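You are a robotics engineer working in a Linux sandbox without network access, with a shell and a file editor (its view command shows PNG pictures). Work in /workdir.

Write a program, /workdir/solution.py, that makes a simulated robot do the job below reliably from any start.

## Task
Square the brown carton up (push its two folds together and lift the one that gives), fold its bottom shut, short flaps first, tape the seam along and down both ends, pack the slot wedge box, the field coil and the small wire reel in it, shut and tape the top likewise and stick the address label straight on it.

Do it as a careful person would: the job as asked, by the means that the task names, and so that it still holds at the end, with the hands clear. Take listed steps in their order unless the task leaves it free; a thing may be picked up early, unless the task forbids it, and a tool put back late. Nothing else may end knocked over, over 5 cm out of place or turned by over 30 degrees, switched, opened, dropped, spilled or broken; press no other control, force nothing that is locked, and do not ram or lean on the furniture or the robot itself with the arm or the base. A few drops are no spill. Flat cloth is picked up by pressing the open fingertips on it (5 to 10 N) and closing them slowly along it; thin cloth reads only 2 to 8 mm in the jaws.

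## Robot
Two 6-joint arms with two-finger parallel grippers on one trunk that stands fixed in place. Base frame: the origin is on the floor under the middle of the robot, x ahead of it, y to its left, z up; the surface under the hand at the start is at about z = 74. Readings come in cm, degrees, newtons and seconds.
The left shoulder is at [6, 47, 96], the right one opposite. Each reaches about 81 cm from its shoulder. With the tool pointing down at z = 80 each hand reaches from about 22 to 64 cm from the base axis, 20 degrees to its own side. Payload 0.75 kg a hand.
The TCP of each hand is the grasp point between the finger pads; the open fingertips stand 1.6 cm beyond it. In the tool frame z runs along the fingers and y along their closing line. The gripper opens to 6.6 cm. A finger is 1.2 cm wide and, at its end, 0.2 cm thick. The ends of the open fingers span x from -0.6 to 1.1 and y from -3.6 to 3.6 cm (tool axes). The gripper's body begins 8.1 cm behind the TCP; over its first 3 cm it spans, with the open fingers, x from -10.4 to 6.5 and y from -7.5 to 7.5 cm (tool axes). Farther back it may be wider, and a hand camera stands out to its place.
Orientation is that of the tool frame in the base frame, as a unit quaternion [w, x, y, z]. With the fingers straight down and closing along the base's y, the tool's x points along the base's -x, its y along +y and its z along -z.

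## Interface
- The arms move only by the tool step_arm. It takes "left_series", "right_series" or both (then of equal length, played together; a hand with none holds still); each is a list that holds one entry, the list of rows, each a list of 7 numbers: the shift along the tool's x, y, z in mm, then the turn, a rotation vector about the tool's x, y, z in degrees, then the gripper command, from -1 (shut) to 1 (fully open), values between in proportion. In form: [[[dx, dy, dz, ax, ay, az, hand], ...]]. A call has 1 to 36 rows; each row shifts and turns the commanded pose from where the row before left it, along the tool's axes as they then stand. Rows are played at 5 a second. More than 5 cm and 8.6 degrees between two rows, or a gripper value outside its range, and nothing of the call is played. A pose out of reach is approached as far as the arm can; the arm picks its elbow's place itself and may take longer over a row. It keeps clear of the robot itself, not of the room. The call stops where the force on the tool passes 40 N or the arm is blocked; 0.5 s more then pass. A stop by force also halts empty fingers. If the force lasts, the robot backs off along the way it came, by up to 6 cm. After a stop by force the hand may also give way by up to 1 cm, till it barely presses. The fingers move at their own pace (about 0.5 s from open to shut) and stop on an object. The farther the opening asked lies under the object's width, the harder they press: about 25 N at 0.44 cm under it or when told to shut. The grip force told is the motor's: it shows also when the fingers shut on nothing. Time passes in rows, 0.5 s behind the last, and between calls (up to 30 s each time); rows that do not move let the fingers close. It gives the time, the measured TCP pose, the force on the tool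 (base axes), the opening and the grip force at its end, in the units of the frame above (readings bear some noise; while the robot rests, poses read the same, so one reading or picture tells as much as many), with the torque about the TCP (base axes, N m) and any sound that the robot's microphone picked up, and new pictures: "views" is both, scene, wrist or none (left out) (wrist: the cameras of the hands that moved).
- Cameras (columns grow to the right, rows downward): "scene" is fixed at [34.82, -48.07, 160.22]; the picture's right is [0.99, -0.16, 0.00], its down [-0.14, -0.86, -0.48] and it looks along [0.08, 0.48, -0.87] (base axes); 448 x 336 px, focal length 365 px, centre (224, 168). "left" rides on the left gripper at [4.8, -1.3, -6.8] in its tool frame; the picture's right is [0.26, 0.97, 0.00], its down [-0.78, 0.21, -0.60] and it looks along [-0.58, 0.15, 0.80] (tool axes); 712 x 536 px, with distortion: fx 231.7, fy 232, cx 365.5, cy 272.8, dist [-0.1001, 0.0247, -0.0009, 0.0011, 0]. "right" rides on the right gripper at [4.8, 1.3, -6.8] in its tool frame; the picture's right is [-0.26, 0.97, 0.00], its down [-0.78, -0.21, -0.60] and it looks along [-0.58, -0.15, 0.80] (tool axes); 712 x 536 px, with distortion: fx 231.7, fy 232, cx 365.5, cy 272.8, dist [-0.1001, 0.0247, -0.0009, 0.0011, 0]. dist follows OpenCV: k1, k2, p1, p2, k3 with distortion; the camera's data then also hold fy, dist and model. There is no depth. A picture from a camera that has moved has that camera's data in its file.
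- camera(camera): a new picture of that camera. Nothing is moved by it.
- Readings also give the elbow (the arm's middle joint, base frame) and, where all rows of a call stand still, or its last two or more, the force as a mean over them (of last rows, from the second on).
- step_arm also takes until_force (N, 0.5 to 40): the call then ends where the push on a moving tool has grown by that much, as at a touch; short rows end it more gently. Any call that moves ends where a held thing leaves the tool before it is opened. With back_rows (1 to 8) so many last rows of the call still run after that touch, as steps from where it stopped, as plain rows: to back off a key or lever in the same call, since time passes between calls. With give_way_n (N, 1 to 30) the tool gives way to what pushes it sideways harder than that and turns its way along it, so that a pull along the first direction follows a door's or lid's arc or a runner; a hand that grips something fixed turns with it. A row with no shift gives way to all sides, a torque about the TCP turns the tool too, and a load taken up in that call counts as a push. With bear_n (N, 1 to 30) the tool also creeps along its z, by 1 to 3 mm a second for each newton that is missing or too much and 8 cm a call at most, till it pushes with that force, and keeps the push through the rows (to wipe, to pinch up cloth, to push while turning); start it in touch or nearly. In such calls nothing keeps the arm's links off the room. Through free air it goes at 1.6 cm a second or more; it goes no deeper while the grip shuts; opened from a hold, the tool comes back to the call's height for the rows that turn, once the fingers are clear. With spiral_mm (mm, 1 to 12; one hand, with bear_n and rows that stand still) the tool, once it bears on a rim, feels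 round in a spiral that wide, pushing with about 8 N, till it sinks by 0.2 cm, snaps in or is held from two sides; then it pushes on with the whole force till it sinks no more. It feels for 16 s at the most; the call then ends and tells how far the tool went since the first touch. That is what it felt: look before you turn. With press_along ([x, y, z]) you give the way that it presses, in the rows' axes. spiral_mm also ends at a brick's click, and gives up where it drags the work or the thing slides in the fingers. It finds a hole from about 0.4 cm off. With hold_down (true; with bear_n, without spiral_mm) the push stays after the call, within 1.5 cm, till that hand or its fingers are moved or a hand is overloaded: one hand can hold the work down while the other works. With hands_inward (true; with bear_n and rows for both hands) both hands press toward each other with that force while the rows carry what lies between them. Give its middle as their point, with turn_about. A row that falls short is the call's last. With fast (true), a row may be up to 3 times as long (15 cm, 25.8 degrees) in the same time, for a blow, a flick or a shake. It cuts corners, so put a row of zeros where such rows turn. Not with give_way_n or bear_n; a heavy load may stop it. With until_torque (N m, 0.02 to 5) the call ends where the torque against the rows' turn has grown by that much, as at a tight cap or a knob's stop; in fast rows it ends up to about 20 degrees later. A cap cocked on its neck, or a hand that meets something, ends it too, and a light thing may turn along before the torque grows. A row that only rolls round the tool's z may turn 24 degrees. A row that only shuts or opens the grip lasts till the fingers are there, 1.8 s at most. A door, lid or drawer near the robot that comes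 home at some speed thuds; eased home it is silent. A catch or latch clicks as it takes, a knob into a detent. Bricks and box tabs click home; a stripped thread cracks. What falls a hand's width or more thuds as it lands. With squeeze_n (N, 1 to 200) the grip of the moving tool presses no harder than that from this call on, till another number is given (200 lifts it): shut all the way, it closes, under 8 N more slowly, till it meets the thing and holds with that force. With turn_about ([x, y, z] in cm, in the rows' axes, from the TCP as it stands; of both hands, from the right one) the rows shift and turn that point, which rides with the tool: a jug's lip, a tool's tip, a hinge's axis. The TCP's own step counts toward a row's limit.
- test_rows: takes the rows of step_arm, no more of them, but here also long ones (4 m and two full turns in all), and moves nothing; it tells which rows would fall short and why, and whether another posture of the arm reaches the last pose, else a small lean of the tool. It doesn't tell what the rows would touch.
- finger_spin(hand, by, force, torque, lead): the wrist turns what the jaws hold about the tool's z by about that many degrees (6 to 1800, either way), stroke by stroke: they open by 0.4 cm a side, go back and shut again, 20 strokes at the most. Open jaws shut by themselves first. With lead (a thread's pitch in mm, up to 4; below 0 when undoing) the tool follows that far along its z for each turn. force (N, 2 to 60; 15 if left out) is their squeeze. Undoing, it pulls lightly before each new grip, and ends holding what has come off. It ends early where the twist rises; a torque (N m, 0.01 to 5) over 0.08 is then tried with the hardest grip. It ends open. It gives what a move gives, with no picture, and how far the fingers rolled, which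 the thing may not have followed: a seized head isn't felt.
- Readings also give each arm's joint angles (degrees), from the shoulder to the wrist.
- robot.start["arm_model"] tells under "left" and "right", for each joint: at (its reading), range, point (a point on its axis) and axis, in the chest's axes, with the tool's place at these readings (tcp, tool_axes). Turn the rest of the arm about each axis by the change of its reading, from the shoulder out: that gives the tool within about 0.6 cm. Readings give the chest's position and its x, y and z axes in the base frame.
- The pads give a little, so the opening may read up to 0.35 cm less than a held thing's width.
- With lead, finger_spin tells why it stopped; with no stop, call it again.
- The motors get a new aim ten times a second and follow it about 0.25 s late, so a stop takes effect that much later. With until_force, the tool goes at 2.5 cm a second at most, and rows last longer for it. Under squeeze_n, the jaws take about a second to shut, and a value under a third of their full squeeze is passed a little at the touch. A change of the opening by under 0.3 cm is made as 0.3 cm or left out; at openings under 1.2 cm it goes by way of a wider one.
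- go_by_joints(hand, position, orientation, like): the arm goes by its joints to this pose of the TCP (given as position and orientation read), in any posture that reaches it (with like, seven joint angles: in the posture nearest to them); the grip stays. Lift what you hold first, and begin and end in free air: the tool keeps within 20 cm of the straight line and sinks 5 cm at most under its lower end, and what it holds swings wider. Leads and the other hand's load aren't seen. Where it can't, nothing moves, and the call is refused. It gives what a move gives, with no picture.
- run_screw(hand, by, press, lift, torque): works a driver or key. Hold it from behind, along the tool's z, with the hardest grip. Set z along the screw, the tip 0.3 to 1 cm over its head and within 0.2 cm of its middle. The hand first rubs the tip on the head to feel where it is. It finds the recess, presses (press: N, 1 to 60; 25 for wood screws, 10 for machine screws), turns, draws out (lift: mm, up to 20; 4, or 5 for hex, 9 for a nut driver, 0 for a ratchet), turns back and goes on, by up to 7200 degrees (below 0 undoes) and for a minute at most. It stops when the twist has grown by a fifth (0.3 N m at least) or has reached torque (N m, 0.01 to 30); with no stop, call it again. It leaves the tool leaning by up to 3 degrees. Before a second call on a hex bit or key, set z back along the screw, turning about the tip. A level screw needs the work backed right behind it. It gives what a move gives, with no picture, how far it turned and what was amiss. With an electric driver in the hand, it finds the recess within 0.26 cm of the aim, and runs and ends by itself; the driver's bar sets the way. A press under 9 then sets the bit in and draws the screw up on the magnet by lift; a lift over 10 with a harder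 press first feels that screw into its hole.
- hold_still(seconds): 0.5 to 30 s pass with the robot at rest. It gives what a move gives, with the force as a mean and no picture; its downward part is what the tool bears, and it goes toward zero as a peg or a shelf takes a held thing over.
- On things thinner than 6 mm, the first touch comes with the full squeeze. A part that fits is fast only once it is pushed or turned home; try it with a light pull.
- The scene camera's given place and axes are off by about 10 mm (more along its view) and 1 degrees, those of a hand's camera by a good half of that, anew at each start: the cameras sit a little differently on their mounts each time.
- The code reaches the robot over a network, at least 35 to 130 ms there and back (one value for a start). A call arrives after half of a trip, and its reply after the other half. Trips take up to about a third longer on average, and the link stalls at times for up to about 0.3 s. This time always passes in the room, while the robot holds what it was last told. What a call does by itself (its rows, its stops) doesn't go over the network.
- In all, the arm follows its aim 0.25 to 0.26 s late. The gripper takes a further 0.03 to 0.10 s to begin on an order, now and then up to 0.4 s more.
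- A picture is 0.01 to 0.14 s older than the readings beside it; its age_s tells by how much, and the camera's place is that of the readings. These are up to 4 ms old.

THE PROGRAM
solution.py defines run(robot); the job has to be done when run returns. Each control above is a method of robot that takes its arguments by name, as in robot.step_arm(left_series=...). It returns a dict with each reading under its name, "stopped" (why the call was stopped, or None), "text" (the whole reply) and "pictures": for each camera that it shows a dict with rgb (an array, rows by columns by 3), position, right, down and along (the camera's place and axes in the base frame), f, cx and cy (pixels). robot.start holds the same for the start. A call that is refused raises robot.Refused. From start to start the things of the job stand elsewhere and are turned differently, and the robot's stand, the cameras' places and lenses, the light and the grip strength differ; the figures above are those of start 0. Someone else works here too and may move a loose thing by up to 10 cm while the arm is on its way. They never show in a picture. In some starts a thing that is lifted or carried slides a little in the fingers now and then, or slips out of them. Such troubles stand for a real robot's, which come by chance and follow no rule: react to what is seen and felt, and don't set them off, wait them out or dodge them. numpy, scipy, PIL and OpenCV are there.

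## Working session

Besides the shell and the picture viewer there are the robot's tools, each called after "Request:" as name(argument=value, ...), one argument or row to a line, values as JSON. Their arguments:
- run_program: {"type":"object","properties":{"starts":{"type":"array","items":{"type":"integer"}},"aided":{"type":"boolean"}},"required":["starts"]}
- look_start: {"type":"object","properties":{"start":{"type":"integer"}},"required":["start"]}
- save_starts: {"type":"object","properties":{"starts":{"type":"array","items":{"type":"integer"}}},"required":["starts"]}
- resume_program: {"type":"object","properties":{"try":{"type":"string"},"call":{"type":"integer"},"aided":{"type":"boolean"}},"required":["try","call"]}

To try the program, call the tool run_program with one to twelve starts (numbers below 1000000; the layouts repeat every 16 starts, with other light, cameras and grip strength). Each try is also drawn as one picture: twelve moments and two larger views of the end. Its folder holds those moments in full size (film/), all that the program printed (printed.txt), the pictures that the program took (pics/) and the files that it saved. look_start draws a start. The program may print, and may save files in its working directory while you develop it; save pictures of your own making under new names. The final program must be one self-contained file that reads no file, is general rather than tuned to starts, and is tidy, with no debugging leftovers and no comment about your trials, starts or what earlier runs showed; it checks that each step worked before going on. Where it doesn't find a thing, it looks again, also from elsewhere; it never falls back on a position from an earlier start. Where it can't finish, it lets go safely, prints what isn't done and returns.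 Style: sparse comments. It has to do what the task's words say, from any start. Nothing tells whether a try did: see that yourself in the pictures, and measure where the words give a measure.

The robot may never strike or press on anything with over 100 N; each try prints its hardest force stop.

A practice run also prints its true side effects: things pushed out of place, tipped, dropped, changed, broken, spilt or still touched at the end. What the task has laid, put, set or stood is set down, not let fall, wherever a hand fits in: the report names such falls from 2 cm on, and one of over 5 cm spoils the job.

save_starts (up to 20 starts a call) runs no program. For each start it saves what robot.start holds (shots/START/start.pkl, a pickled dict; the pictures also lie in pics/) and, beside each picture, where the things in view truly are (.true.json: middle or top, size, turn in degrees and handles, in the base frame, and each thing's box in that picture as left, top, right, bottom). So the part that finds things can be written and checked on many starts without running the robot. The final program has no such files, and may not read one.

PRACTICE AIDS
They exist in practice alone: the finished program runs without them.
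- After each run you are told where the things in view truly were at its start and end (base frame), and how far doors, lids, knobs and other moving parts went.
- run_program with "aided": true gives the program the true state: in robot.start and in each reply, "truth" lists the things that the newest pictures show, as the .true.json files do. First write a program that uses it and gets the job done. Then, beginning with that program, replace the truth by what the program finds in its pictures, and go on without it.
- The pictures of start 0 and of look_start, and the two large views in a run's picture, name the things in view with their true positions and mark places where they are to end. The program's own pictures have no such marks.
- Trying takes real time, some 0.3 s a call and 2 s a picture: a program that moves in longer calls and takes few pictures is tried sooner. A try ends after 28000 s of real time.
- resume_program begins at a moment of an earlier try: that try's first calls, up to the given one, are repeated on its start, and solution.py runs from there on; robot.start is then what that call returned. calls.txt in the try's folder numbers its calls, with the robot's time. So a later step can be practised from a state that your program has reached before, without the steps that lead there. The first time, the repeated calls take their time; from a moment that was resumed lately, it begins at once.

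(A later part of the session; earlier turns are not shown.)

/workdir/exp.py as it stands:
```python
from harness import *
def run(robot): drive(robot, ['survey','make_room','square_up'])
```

```bash
cd /workdir; for d in runs/077_start*; do echo "== $d"; sed -n '/>> square_up/,$p' $d/log.txt | grep -E '~|FIT|FAIL|stopped|>>' | sed 's/pe gun[^l]*lt 0//' | cut -c1-170; done
```

```text
== runs/077_start13
>> square_up
   ~ touched 0.31 0.86 table -0.13 0.27 #28 baw=178 | carton [43.4 8.2 74.2] yaw -90 tilt 0 lag [0.0 0.0 0.0] [0.0 0.0 0.0]
   ~ 10N #30 baw=174.3 lew=5.7 | carton [43.3 8.1 74.2] yaw -91 tilt 0 lag [-0.0 0.0 -0.0] [0.3 0.0 0.6]
   ~ lifted #32 baw=170.2 lew=9.8 | carton [43.3 8.0 74.2] yaw -91 tilt 0 lag [-0.1 0.1 -0.0] [0.4 0.1 0.8]
   ~ 42 #34 baw=140.2 lew=39.8 | carton [43.5 8.0 74.2] yaw -90 tilt 0 lag [-0.1 0.0 0.1] [-0.2 0.5 0.5]
   ~ 77 #36 baw=103.6 lew=76.4 riw=76.4 | carton [43.6 8.0 74.2] yaw -90 tilt 0 lag [-0.2 -0.1 0.1] [-0.4 0.4 0.1]
   ~ alone #38 baw=158.1 lew=21.9 riw=21.9 | carton [42.6 16.2 76.0] yaw -91 tilt 10 lag [0.0 0.0 0.0] [0.8 -0.5 0.9]
   ~ 110 #40 baw=158.1 lew=21.9 riw=21.9 | carton [42.6 16.2 76.0] yaw -91 tilt 10 lag [-0.0 -0.0 -0.1] [0.3 0.4 1.4]
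   ~ 135 #42 baw=158.1 lew=21.9 riw=21.9 | carton [42.6 16.2 76.0] yaw -91 tilt 10 lag [-0.1 -0.1 -0.1] [0.2 0.1 0.9]
   ~ free #44 baw=158.1 lew=21.9 riw=21.9 | carton [42.6 16.2 76.0] yaw -91 tilt 10 lag [-0.1 -0.0 -0.3] [0.0 0.0 0.0]
   FIT box [47, 48, 49] [42.6 15.9 87.3 -70.2] grade 0.54 [[108, 264], [177, 254], [142, 277]] surprise 22
FAILED square_up the carton was not found 
== runs/077_start2
== runs/077_start5
>> square_up
   ~ touched 0.16 0.82 table 0.10 0.30 #27 baw=178 | carton [43.0 6.3 74.2] yaw -89 tilt 0 lag [0.0 0.0 0.0] [0.0 0.0 0.0]
   ~ 10N #29 baw=175.7 lew=4.3 | carton [42.9 6.3 74.3] yaw -90 tilt 1 lag [-0.0 0.0 -0.0] [0.4 0.1 0.6]
   ~ lifted #31 baw=170 lew=10 | carton [42.9 6.2 74.2] yaw -90 tilt 0 lag [-0.1 0.1 -0.0] [0.4 0.2 0.8]
   ~ 42 #33 baw=140.2 lew=39.8 | carton [43.1 6.2 74.2] yaw -89 tilt 0 lag [-0.2 0.1 0.0] [0.0 0.5 0.5]
   ~ 77 #35 baw=103.5 lew=76.5 riw=76.5 | carton [43.2 6.2 74.2] yaw -89 tilt 0 lag [-0.2 -0.1 0.2] [-0.2 0.3 0.1]
   ~ alone #37 baw=103.5 lew=76.5 riw=76.5 | carton [43.2 6.2 74.2] yaw -89 tilt 0 lag [0.0 0.0 0.0] [-0.2 0.3 0.1]
   ~ 110 #39 baw=69.4 lew=110.6 riw=110.6 | carton [43.2 6.2 74.2] yaw -89 tilt 0 lag [-0.1 -0.1 -0.2] [-0.0 0.0 -0.0]
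   ~ 135 #41 baw=45 lew=135 riw=135 | carton [43.1 6.1 74.2] yaw -89 tilt 0 lag [-0.1 -0.0 -0.3] [0.1 0.2 -0.1]
   ~ free #43 baw=99.3 lew=80.7 riw=80.7 | carton [42.8 6.2 74.2] yaw -89 tilt 0 lag [-0.2 -0.0 -0.4] [0.0 0.0 0.0]
   FIT box [46, 47, 48] [43.1 6.5 90.7 -9.9] grade 0.84 [[217, 261], [176, 222], [253, 284]] surprise 3
== runs/077_start7
>> square_up
   ~ touched 0.24 0.75 table 0.02 0.00 #28 baw=178 | carton [42.5 8.6 74.2] yaw -90 tilt 0 lag [0.0 0.0 0.0] [0.0 0.0 0.0]
   ~ 10N #30 baw=174.4 lew=5.6 | carton [42.6 8.5 74.2] yaw -91 tilt 0 lag [-0.3 0.0 0.0] [0.1 0.1 0.6]
   ~ lifted #32 baw=169.8 lew=10.2 | carton [42.6 8.5 74.2] yaw -91 tilt 0 lag [-0.3 0.1 0.0] [0.4 0.2 0.8]
   ~ 42 #34 baw=140.6 lew=39.4 | carton [42.8 8.5 74.2] yaw -90 tilt 0 lag [-0.4 0.0 0.0] [-0.3 0.6 0.6]
   ~ 77 #36 baw=104.1 lew=75.9 riw=75.9 | carton [42.8 8.5 74.2] yaw -90 tilt 0 lag [-0.4 -0.2 0.2] [-0.5 0.4 0.0]
   ~ alone #38 baw=104.1 lew=75.9 riw=75.9 | carton [42.8 8.5 74.2] yaw -90 tilt 0 lag [0.0 0.0 0.0] [-0.5 0.3 0.0]
   ~ 110 #40 baw=69.7 lew=110.3 riw=110.3 | carton [42.8 8.6 74.2] yaw -90 tilt 0 lag [-0.0 -0.1 -0.1] [-0.5 0.1 -0.2]
   ~ 135 #42 baw=45 lew=135 riw=135 | carton [42.6 8.5 74.2] yaw -90 tilt 0 lag [-0.1 -0.1 -0.2] [-0.3 0.1 -0.3]
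   ~ free #44 baw=99.1 lew=80.9 riw=80.9 | carton [42.2 8.2 74.2] yaw -90 tilt 0 lag [-0.1 -0.1 -0.2] [0.0 0.0 0.0]
   FIT box [47, 48, 49] [42.6 7.8 89.2 -7.4] grade 0.87 [[183, 228], [212, 231], [322, 365]] surprise 11
```

```bash
cd /workdir && wc -l core.py vis.py job.py harness.py exp.py dry.py lib.py && cat runs/077_start2/log.txt | head -40 && cat job.py
```

```text
  405 core.py
  357 vis.py
  178 job.py
   48 harness.py
    2 exp.py
   50 dry.py
   70 lib.py
 1110 total
>> survey
#1 mv t=3.3 | L[35.8 28.5 104.2] F[9 -2 4] w6.6 | R[35.8 -28.6 104.3] F[10 4 3] w6.6
   FIT flat_carton [2, 3, 4] [40.4 -0.6 79.9] grade 0.99 [[392, 397], [268, 270], [297, 299]] surprise 10
#5 mv t=7.1 | L[43.9 12.6 101.0] F[-13 13 -6] w6.6 | R[43.0 -12.6 101.2] F[-10 -11 -5] w6.6
   FIT flat_carton [6, 7, 8] [40.3 -0.6 79.9] grade 0.98 [[310, 323], [202, 202], [187, 188]] surprise 2
   FIT board [6, 7] [44.7 31.0 -0.5] grade 0.90 [[63, 70], [91, 101]] surprise 7
   FIT feeder [6, 8] [36.5 -36.2 34.0] grade 0.54 [[147, 346], [126, 162]] surprise 1
FAILED survey the feeder was not found 
from vis import *

EYE = {h: Pose((4.8, -1.3 * side(h), -6.8)) for h in HANDS}


def tip_at(point, R):
    return Pose(point - R @ TIP, R)


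def pointing(z, camera):
    """Tool axes with the fingers along z and the camera on that side."""
    return tool(z, np.cross(unit(z), camera))


def leaning(R, toward, degrees):
    return rot(np.cross(Z, toward), degrees) @ R


def seeing(hand, eye, target, up=Z):
    """The tool pose that puts the camera at eye, with the target in the clear part of its picture."""
    R = pointing(np.subtract(target, eye), up) @ rot(Y, 8)
    return Pose(eye - R @ EYE[hand].p, R)


def each(make):
    return {h: make(h) for h in HANDS}


def series(steps):
    return each(lambda h: [step[h] for step in steps])


def pinch_short_flaps(frame, depth):
    """Both hands on the short flaps at the open end (-x) of a carton whose y runs along its length."""
    return each(lambda h: frame @ Pose((depth - 12.2, side(h) * LONG, 2), pointing(rot(Y, 33) @ X, -Z)))


class Job(Eyes):
    def need(self, found, what):
        if found is None:
            raise Failed(what + " was not found")
        return found

    def rise(self, height, *hands):
        self.go(speed=16, **{h: self.aim(h).pushing(0 * Z) + max(0, height - self.aim(h).p[2]) * Z for h in hands or HANDS})

    def land(self, **poses):
        """Go on down from these poses until each hand stands on something; gives the hands' heights."""
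        hands = list(poses)
        self.move(speed=3, **poses)
        for _ in range(7):
            before = {h: self.at(h).p[2] for h in poses}
            poses = {h: pose - 0.3 * Z for h, pose in poses.items()}
            self.move(speed=3, **poses)
            poses = {h: pose for h, pose in poses.items() if before[h] - self.at(h).p[2] > 0.12}
            if not poses:
                break
        return {h: self.touching(h).p[2] for h in hands}

    # ------------------------------------------------------------ the first look

    def survey(self):
        for camera in ("scene",) + HANDS:
            shot = self.shot(camera, self.robot.start["pictures"][camera])
            if camera in HANDS:
                self.learn_mount(camera, shot)
        self.flat = vec(43, 0, 90)
        for eye, target, up in ((vec(30, 30, 110), vec(42, 12, 74), -X), (vec(38, 14, 108), vec(45, 14, 74), vec(-1, 0.6, 0))):
            mirror = lambda h, p: p * (1, side(h), 1)
            self.travel(**each(lambda h: seeing(h, mirror(h, eye), mirror(h, target), mirror(h, up))))
            shots = self.shots("scene", *HANDS)
            for hand, shot in zip(HANDS, shots[1:]):
                self.learn_mount(hand, shot)
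            self.flat = self.need(self.find(shots, flat_carton, self.flat, (3, 3, 10), 13, range(-40, 41, 5), 1.0), "the carton")
        self.board = self.need(self.find(shots[:2], board, (46, 32, 0), (3, 3, 10), 13, range(-40, 41, 5), 1.0), "the board")
        self.feeder = self.need(self.find(shots[::2], feeder, (35, -32, 0), (3, 3, 10), 13, range(-45, 46, 6)), "the feeder")
        self.find(shots[::2], lying_gun, (56, -39, 90), (3, 3, 10), 13, range(-45, 46, 6))

    # ------------------------------------------------------------ squaring up

    def see_flat(self):
        self.flat = self.need(self.find(self.shots("scene", *HANDS), flat_carton, self.flat, (3, 3, 10), 11, range(-24, 25, 4), 1.0),
                              "the carton")

    def make_room(self):
        left = (placed(self.board) @ plate(-9.5, 9.5, -9, 9, 0))[:, 1].min() - 18
        right = (placed(self.feeder) @ plate(-2.6, 9.2, -6, 6, 0))[:, 1].max() + 18
        goal = vec(42.5, left - np.clip(0.4 * (left - right) - 1.2, 1.7, 4), 90)

        def press(v, height, force=0):
            return each(lambda h: tip_at(placed(v, TABLE) @ vec(12.5 * side(h), 2, 1.0 - 0.15 * side(h) + height),
                                         leaning(tool(-Z, placed(v).R[:, 0]), side(h) * Y, 5)).pushing(-force * Z))

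        for attempt in range(4):
            self.travel(grip=-1, **press(self.flat, 13))
            self.see_flat()
            if attempt == 3 or np.all(np.abs(self.flat - goal) < (1.5, 0.45, 3)):
                break
            self.go(**press(self.flat, 2.5))
            self.move(speed=6, **series([press(self.flat, 0), press(self.flat, 0, 7)]))
            self.move(speed=6, spin=15, **series([press(self.flat + t * (goal - self.flat), 0, 7) for t in (0.33, 0.66, 1)]))
            self.go(**series([press(goal, 0), press(goal, 4)]))
            self.flat = goal

    def finger(self, x, z, lean, push=(0, 0), offset=0.0):
        """A hand closing along the carton, its tip x along and z above the middle of the wall it lies on."""
        frame = placed(self.lying, TABLE)
        R = leaning(tool(-Z, frame.R[:, 0]), frame.R[:, 0], lean)
        return (tip_at(frame @ vec(x, 1.5, z), R) + offset * R[:, 1]).pushing(frame.R @ vec(push[0], 0, push[1]))

    def push_folds(self, raise_left, raise_right):
        """Push the folds together at the height of their hinges, lift the right one and take it far past square."""
        self.lying = vec(*(placed(self.flat) @ vec(7.5, 0, 0))[:2], self.flat[2], -88)
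        u = placed(self.lying).R[:, 0]

        def lifter(angle, force=0):
            push = force * max(cos(angle), -0.1), -force * sin(angle)
            return self.finger(-10.5 - 15 * cos(angle), 15 * sin(angle) - 0.5, -9 - 0.18 * (angle - 2), push, 3.3)

        home = dict(left=self.finger(10.7, 0.1, 33), right=lifter(2))
        apart = lambda gap, left, right: dict(left=home["left"] + gap * u + left * Z, right=home["right"] - gap * u + right * Z)
        self.go(**each(lambda h: [(apart(0.7, 10, 10)[h], -side(h)), apart(0.7, 1.5, 1.5)[h]]))
        table = self.land(**apart(0.7, 0.2, 0.3))
        heights = table["left"] - home["left"].p[2] + raise_left, table["right"] - home["right"].p[2] + raise_right
        self.move(speed=2, **apart(0.7, *heights))
        self.move(speed=3, **each(lambda h: apart(0, *heights)[h].pushing(-side(h) * 6 * u)), rest=1)
        stop, shift = self.touching("left"), self.touching("right").p - home["right"].p
        self.note("touched %.2f %.2f table %.2f %.2f" % (*[self.at(h).p[2] - table[h] for h in HANDS], *[table[h] - home[h].p[2] for h in HANDS]))

        def both(angle, force):
            return dict(left=stop.pushing(-force * cos(angle) * u), right=lifter(angle, force) + shift)

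        self.move(speed=3, **series([both(2, 10), both(8, 10)]), rest=1)
        self.note("10N")
        self.move(speed=3, **series([both(8, 14), both(8, 17), both(8, 21), both(13, 21)]))
        self.note("lifted")
        self.move(speed=6, **series([both(25, 12), both(42, 9)]))
        self.note("42")
        if sum(side(h) * (self.at(h).p - self.aim(h).p) @ u for h in HANDS) > 1.5:
            self.move(speed=7, **series([both(33, 3), both(24, 0)]))
            self.go(left=[stop.pushing(0 * Z) + 0.5 * u + Z, stop.back(6).pushing(0 * Z)],
                    right=[lifter(a) + shift - 2 * u + z * Z for a, z in ((14, 0), (4, 0.5), (4, 9))])
            return
        self.move(speed=7, **series([both(55, 9), both(67, 9), both(77, 10)]))
        self.note("77")
        stop = stop.pushing(0 * Z)
        self.go(left=[stop + 0.5 * u + 0.5 * Z, stop.back(7) + u, self.finger(21, 21, 20)])
        self.note("alone")
        self.move(speed=6, right=[lifter(a, f) + shift for a, f in ((88, 10), (99, 10), (110, 9))])
        self.note("110")
        self.move(speed=6, right=[lifter(a, f) + shift for a, f in ((122, 8), (135, 8))], rest=5)
        self.note("135")
        self.go(speed=7, right=[lifter(a) + shift + (135 - a) / 40 * Z for a in (126, 114, 102, 90)] + [lifter(85) + 9 * Z])
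        self.note("free")

    def see_lying(self, lower=0, skews=(0,)):
        self.rise(98)
        self.travel(grip=0.4, **each(lambda h: seeing(h, vec(25, self.lying[1] + side(h) * 12 - 3, 104), vec(*self.lying[:2], 80), -X)))
        shots, model = self.shots("scene", *HANDS), lambda v: lying_carton(v, lower)
        guesses = [np.r_[self.lying[:3], skew] for skew in skews]
        self.lying = self.need(self.find(shots, model, guesses, (3, 3, 10, 12), 9, range(-18, 19, 6), 1.0), "the carton")

    def square_up(self):
        for raises in ((0.17, 0.83), (0.1, 0.7), (0.25, 0.95), (0.17, 0.8)):
            self.push_folds(*raises)
            self.see_lying(skews=(-88, -70, -50, -35, -20, -5, 10))
            if self.lying[3] > -78:
                return
            self.flat = vec(*(placed(self.lying) @ vec(-7.5, 0, 0))[:2], self.lying[2])
            self.make_room()
        raise Failed("the carton did not open")

    def stand_up(self):
        self.rise(100)
        self.see_lying()

    def note(self, text):
        pass
```

```bash
cd /workdir && cat core.py
```

```text
import numpy as np
import cv2
from scipy.linalg import block_diag
from scipy.spatial.transform import Rotation

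HANDS = ("left", "right")
X, Y, Z = np.eye(3)
DOWN = np.diag([-1.0, 1.0, -1.0])


class Failed(Exception):
    pass


# ---------------------------------------------------------------- geometry

def vec(*a):
    return np.array(a, float)


def cos(degrees):
    return np.cos(np.radians(degrees))


def sin(degrees):
    return np.sin(np.radians(degrees))


def unit(v):
    v = np.asarray(v, float)
    return v / np.linalg.norm(v)


def rot(axis, degrees):
    return Rotation.from_rotvec(unit(axis) * degrees, degrees=True).as_matrix()


def rotvec(R):
    return Rotation.from_matrix(R).as_rotvec(degrees=True)


def from_rotvec(v):
    return Rotation.from_rotvec(v, degrees=True).as_matrix()


def heading(v):
    return np.degrees(np.arctan2(v[1], v[0]))


def wrap(a, period=360.0):
    return (a + period / 2) % period - period / 2


def tool(z, y):
    """Tool axes with the fingers along z, closing as nearly as possible along y."""
    z = unit(z)
    y = unit(y - z * np.dot(y, z))
    return np.column_stack([np.cross(y, z), y, z])


class Pose:
    """A place and axes; for a hand also the force it is to push with there."""

    def __init__(self, p=(0, 0, 0), R=np.eye(3), push=(0, 0, 0)):
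        self.p, self.R, self.push = np.array(p, float), np.array(R, float), np.array(push, float)

    def pushing(self, force):
        return Pose(self.p, self.R, force)

    def __matmul__(self, o):
        if isinstance(o, Pose):
            return Pose(self.p + self.R @ o.p, self.R @ o.R)
        return self.p + np.asarray(o, float) @ self.R.T

    def __add__(self, shift):
        return Pose(self.p + shift, self.R, self.push)

    def __sub__(self, shift):
        return Pose(self.p - shift, self.R, self.push)

    def inv(self):
        return Pose(-self.R.T @ self.p, self.R.T)

    def back(self, cm):
        return self + self.R[:, 2] * -cm

    def turned(self, axis, degrees, about=None):
        about = self.p if about is None else about
        Q = rot(axis, degrees)
        return Pose(about + Q @ (self.p - about), Q @ self.R, self.push)

    def toward(self, o, t):
        return Pose(self.p + t * (o.p - self.p), self.R @ from_rotvec(t * rotvec(self.R.T @ o.R)),
                    self.push + t * (o.push - self.push))

    def gap(self, o):
        return np.linalg.norm(o.p - self.p), np.linalg.norm(rotvec(self.R.T @ o.R))


def slipped(pose, slip, pivot):
    Q = from_rotvec(slip[3:])
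    return Pose(pivot + slip[:3] + Q @ (pose.p - pivot), Q @ pose.R, pose.push)


# ---------------------------------------------------------------- arms

UPPER, UPPER_BEND, FORE, HAND_LEN = 30.59, 11.2, 30.0, 20.0
LIMITS = np.array([[-175, 175], [-104, 70], [2, 178], [-175, 175], [-105, 126], [-175, 175]], float)


def side(hand):
    return 1 if hand == "left" else -1


def shoulder(hand):
    return vec(6, 47 * side(hand), 96)


def joints_for(hand, pose, near=None):
    """Joint angles that reach the pose: those next to `near`, else with the wrist bent the usual way."""
    s = -side(hand)
    w = pose.p - HAND_LEN * pose.R[:, 2] - shoulder(hand)
    d = np.linalg.norm(w)
    if d > UPPER + FORE - 0.05:
        return None
    az = heading(w)
    slope = np.degrees(np.arctan2(np.hypot(w[0], w[1]), w[2]))
    a = np.degrees(np.arccos(np.clip((UPPER ** 2 + d * d - FORE ** 2) / (2 * UPPER * d), -1, 1)))
    b = np.degrees(np.arccos(np.clip((FORE ** 2 + d * d - UPPER ** 2) / (2 * FORE * d), -1, 1)))
    q2 = slope - a - UPPER_BEND
    M = (rot(Z, az) @ rot(Y, slope + b)).T @ pose.R
    bend = np.degrees(np.arccos(np.clip(M[2, 2], -1, 1)))
    r1, r2 = heading(M[:, 2]), np.degrees(np.arctan2(M[2, 1], -M[2, 0]))
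    both = [vec(s * az, q2, slope + b - q2, wrap(s * r1 + k), m * bend, wrap(s * r2 + k))
            for k, m in ((0, 1), (180, -1))]
    if near is None:
        return both[0]
    for q in both:
        q[[3, 5]] = near[[3, 5]] + wrap(q[[3, 5]] - near[[3, 5]])
    return min(both, key=lambda q: np.abs(q - near)[3:].sum())


def arm_frames(hand, q):
    """Tool pose, and each joint's axis and a point on it."""
    s = -side(hand)
    R1 = rot(Z, s * q[0])
    elbow = shoulder(hand) + UPPER * (R1 @ rot(Y, q[1] + UPPER_BEND))[:, 2]
    R3 = R1 @ rot(Y, q[1] + q[2])
    wrist = elbow + FORE * R3[:, 2]
    R5 = R3 @ rot(Z, s * q[3]) @ rot(Y, q[4])
    axes = np.array([s * Z, R1[:, 1], R1[:, 1], s * R3[:, 2], R5[:, 1], s * R5[:, 2]])
    points = np.array([shoulder(hand), shoulder(hand), elbow, wrist, wrist, wrist])
    return Pose(wrist + HAND_LEN * R5[:, 2], R5 @ rot(Z, s * q[5])), axes, points


def joint_room(q):
    return -99.0 if q is None else float(np.minimum(q - LIMITS[:, 0], LIMITS[:, 1] - q).min())


def swing(hand, q0, goal):
    """Poses from the joints q0 to the goal: the TCP goes straight while the wrist joints turn evenly."""
    q1 = joints_for(hand, goal)
    if joint_room(q1) < 0:
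        raise Failed(f"the {hand} hand cannot reach {np.round(goal.p)}")
    p0, way = arm_frames(hand, q0)[0].p, []
    for t in np.linspace(0, 1, 13)[1:-1]:
        q = q0 + t * (q1 - q0)
        for _ in range(6):
            pose, axes, points = arm_frames(hand, q)
            J = np.radians(np.cross(axes[:3], pose.p - points[:3]).T)
            q[:3] += np.linalg.solve(J.T @ J + 0.003 * np.eye(3), J.T @ (p0 + t * (goal.p - p0) - pose.p))
            q[2] = max(q[2], 22)
        way.append(arm_frames(hand, q)[0])
    return way + [goal]


def grip_for(width):
    return float(np.clip(width / 3.3 - 1, -1, 1))


TIP = vec(0.3, 0, 1.6)
STICTION = vec(0.17, 0.62, 0.45, 0.17, 0.15, 0.13)
SAG = vec(0, 0.020, 0.023, 0.04, 0.035, 0.03)
GIVE = vec(0.787, 0.2, 0.2, 0.743, 0.35, 1.5) / 100


def command_for(hand, q, drift, push=(0, 0, 0), load=None):
    """The pose to ask for so that the soft joints, moving the ways in `drift`, come to rest at q."""
    pose, axes, points = arm_frames(hand, q)
    lever = np.einsum("ij,ij->i", axes, np.cross(pose @ vec(-1.5, 0, -11) - points, -Z))
    torque = np.einsum("ij,ij->i", axes, np.cross(pose @ (TIP if load is None else load[2]) - points, push))
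    if load is not None:
        torque += np.einsum("ij,ij->i", axes, np.cross(pose @ load[1] - points, load[0] * Z))
    return arm_frames(hand, q + STICTION * drift - SAG * lever + GIVE * torque)[0]


def turning(axes, arms):
    """What turns about the axes do to a point at the end of the arms."""
    return np.vstack([np.radians(np.cross(axes, arms)).T, axes.T])


class Errors:
    """What the readings hide: the scene camera's place and, per arm, its joints' zeros, its seat and its camera."""
    AT = {"left": 6, "right": 24}

    def __init__(self):
        arm = [0.7, 0.7, 0.7, 4, 2, 4] + [0.5, 0.5, 0.4, 0.6, 0.6, 0.8] + [0.5] * 6
        self.mean, self.spread = np.zeros(42), np.diag(vec(0.7, 0.7, 1, 0.7, 0.7, 0.7, *arm, *arm) ** 2)

    def on_tool(self, hand, q):
        pose, axes, points = arm_frames(hand, q)
        effect = np.zeros((6, 42))
        effect[:, self.AT[hand]:][:, :12] = np.hstack([turning(axes, pose.p - points), np.eye(6, 3),
                                                       turning(np.eye(3), pose.p - shoulder(hand))])
        return effect

    def on_camera(self, hand, pose, eye):
        effect = np.zeros((6, 42))
        effect[:, self.AT[hand] + 12:][:, :6] = np.hstack([np.eye(6, 3) @ pose.R, turning(pose.R.T, pose.p - eye)])
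        return effect


class Rig:
    """Turns true poses into rows, making up for the readings' errors and the joints' sag and friction."""

    def __init__(self, robot):
        self.robot, self.last, self.errors = robot, robot.start, Errors()
        self.grip = {h: 1.0 for h in HANDS}
        self.drift = {h: np.zeros(6) for h in HANDS}
        self.load = {h: None for h in HANDS}
        self.wanted = {h: self.read(h) for h in HANDS}
        self.asked = {h: command_for(h, self.joints(h), 0) for h in HANDS}

    def read(self, hand):
        w, x, y, z = self.last[hand + "_orientation"]
        return Pose(self.last[hand + "_position"], Rotation.from_quat([x, y, z, w]).as_matrix())

    def joints(self, hand):
        return np.delete(np.array(self.last[hand + "_joint angles"], float), 2)

    def width(self, hand):
        return self.last[hand + "_gripper_width"]

    def truly(self, hand, pose):
        return slipped(pose, self.errors.on_tool(hand, self.joints(hand)) @ self.errors.mean, pose.p)

    def at(self, hand):
        return self.truly(hand, self.read(hand))

    def aim(self, hand):
        return self.truly(hand, self.wanted[hand])

    def touching(self, hand):
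        """Where the hand has come to rest on something; further moves and pushes count from there."""
        self.wanted[hand] = self.read(hand).pushing(self.wanted[hand].push)
        return self.at(hand)

    def as_read(self, hand, pose, near=None):
        """The reading at which the hand is truly at the pose, and its joints."""
        q = joints_for(hand, pose, near)
        for _ in range(2):
            if q is None:
                raise Failed(f"the {hand} hand cannot reach {np.round(pose.p)}")
            read = slipped(pose, -self.errors.on_tool(hand, q) @ self.errors.mean, pose.p)
            q = joints_for(hand, read, q)
        return read, q

    def call(self, name, **kw):
        self.last = getattr(self.robot, name)(**kw)
        return self.last

    def move(self, **kw):
        """Play waypoints (left=..., right=...): each a Pose, a grip value or (Pose, grip)."""
        ways = {}
        for h in [h for h in HANDS if h in kw]:
            items, ways[h] = kw.pop(h), []
            pose, grip, q = self.wanted[h], self.grip[h], self.joints(h)
            for item in items if isinstance(items, list) else [items]:
                for part in item if isinstance(item, tuple) else (item,):
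                    if isinstance(part, Pose):
                        pose, q = self.as_read(h, part, q)
                    else:
                        grip = part
                ways[h].append((pose, grip))
        return self.follow(ways, **kw)

    def follow(self, ways, speed=12.0, spin=32.0, rest=0, **kw):
        now = {h: (self.wanted[h], self.grip[h]) for h in ways}
        steps = {h: [] for h in ways}
        for i in range(max(map(len, ways.values()))):
            goal, n = {h: w[min(i, len(w) - 1)] for h, w in ways.items()}, 1
            for h in ways:
                cm, deg = now[h][0].gap(goal[h][0])
                newtons = np.linalg.norm(goal[h][0].push - now[h][0].push)
                n = max(n, int(np.ceil(max(cm * 5 / speed, deg * 5 / spin, newtons / 5) - 1e-6)))
            for h in ways:
                steps[h] += [(now[h][0].toward(goal[h][0], (k + 1) / n), goal[h][1]) for k in range(n)]
            now = goal
        rows = {h: self.compensate(h, steps[h] + [now[h]] * rest) for h in ways}
        total = len(next(iter(rows.values())))
        size = int(np.ceil(total / np.ceil(total / 36)))
        return all(self.play({h: r[i:i + size] for h, r in rows.items()}, **kw) for i in range(0, total, size))

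    def wanted_joints(self, hand):
        q = joints_for(hand, self.wanted[hand], self.joints(hand))
        return self.joints(hand) if q is None else q

    def compensate(self, hand, steps):
        q, drift, asked, out = self.wanted_joints(hand), self.drift[hand], self.asked[hand], []
        for pose, grip in steps:
            new = joints_for(hand, pose, q)
            if joint_room(new) < 0:
                raise Failed(f"the {hand} hand cannot reach {np.round(pose.p)}")
            drift = np.clip(drift + (new - q) / 0.12, -1, 1)
            q, want = new, command_for(hand, new, drift, pose.push, self.load[hand])
            cm, deg = asked.gap(want)
            asked = asked.toward(want, 1 / max(1, cm / 4.95, deg / 8.5))
            out.append((asked, grip, pose, drift))
        return out

    def play(self, rows, **kw):
        for h, chunk in rows.items():
            poses = [self.asked[h]] + [row[0] for row in chunk]
            shifts = [a.inv() @ b for a, b in zip(poses, poses[1:])]
            kw[h + "_series"] = [[[float(v) for v in (*(10 * d.p), *rotvec(d.R), row[1])]
                                  for d, row in zip(shifts, chunk)]]
        reply = self.call("step_arm", views="none", **kw)
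        cut = bool(reply["stopped"]) or "commanded pose" in reply["text"] or "out of reach" in reply["text"]
        for h, chunk in rows.items():
            self.asked[h], self.grip[h], self.wanted[h], self.drift[h] = chunk[-1]
        if cut:
            self.learn(*rows, gain=1)
        return not cut

    def learn(self, *hands, gain=0.8):
        """In free air: take what is left of the error into the idea of the commanded pose."""
        for h in hands:
            q = joints_for(h, self.read(h), self.joints(h))
            q = self.joints(h) if q is None else q
            self.asked[h] = self.asked[h].toward(command_for(h, q, self.drift[h], load=self.load[h]), gain)
            self.wanted[h] = self.read(h)

    def settle(self, hands, tol):
        goals = {h: self.wanted[h] for h in hands}
        self.learn(*hands)
        for _ in range(3 if tol else 0):
            off = {h: [(g, self.grip[h])] for h, g in goals.items()
                   if self.read(h).gap(g)[0] > tol or self.read(h).gap(g)[1] > 5 * tol}
            if not off:
                break
            self.follow(off)
            self.learn(*off)

    def go(self, tol=None, **kw):
        """A move through free air; with tol, repeated until the readings are that near the goal."""
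        done = self.move(**kw)
        self.settle([h for h in HANDS if h in kw], tol)
        return done

    def travel(self, grip=None, tol=None, speed=20, **goals):
        """A free move that may turn the hands far."""
        ways = {h: [(pose, self.grip[h] if grip is None else grip)
                    for pose in swing(h, self.wanted_joints(h), self.as_read(h, goal)[0])] for h, goal in goals.items()}
        done = self.follow(ways, speed=speed, spin=38)
        self.settle(list(goals), tol)
        return done


# ---------------------------------------------------------------- cameras

class View:
    """One picture with its lens and place."""

    def __init__(self, pic):
        self.rgb = np.asarray(pic["rgb"])
        U, _, V = np.linalg.svd(np.column_stack([pic["right"], pic["down"], pic["along"]]))
        self.pose = Pose(pic["position"], U @ V)
        self.K = np.array([[pic["f"], 0, pic["cx"]], [0, pic.get("fy", pic["f"]), pic["cy"]], [0, 0, 1.0]])
        self.dist = np.array(pic.get("dist", np.zeros(5)), float)

    def project(self, points):
        c = self.pose.inv() @ points
        depth = np.maximum(c[..., 2], 1e-3)
        x, y = c[..., 0] / depth, c[..., 1] / depth
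        k1, k2, p1, p2, k3 = self.dist
        r = np.minimum(x * x + y * y, 9.0)
        s = 1 + r * (k1 + r * (k2 + r * k3))
        xd = x * s + 2 * p1 * x * y + p2 * (r + 2 * x * x)
        yd = y * s + p1 * (r + 2 * y * y) + 2 * p2 * x * y
        return np.stack([self.K[0, 2] + self.K[0, 0] * xd, self.K[1, 2] + self.K[1, 1] * yd], -1)

    def rays(self, pixels):
        pixels = np.asarray(pixels, float)
        xy = cv2.undistortPointsIter(pixels.reshape(-1, 1, 2), self.K, self.dist, None, None,
                                     (cv2.TERM_CRITERIA_COUNT, 25, 0)).reshape(-1, 2)
        d = np.column_stack([xy, np.ones(len(xy))]) @ self.pose.R.T
        return (d / np.linalg.norm(d, axis=1, keepdims=True)).reshape(pixels.shape[:-1] + (3,))

    def on_level(self, pixels, z):
        d = self.rays(pixels)
        return self.pose.p + d * ((z - self.pose.p[2]) / d[..., 2:])

    def sample(self, points, image=None):
        uv = np.clip(self.project(points), -1e4, 1e4).astype(np.float32)
        return cv2.remap(self.rgb if image is None else image, uv[..., 0], uv[..., 1], cv2.INTER_LINEAR)
```

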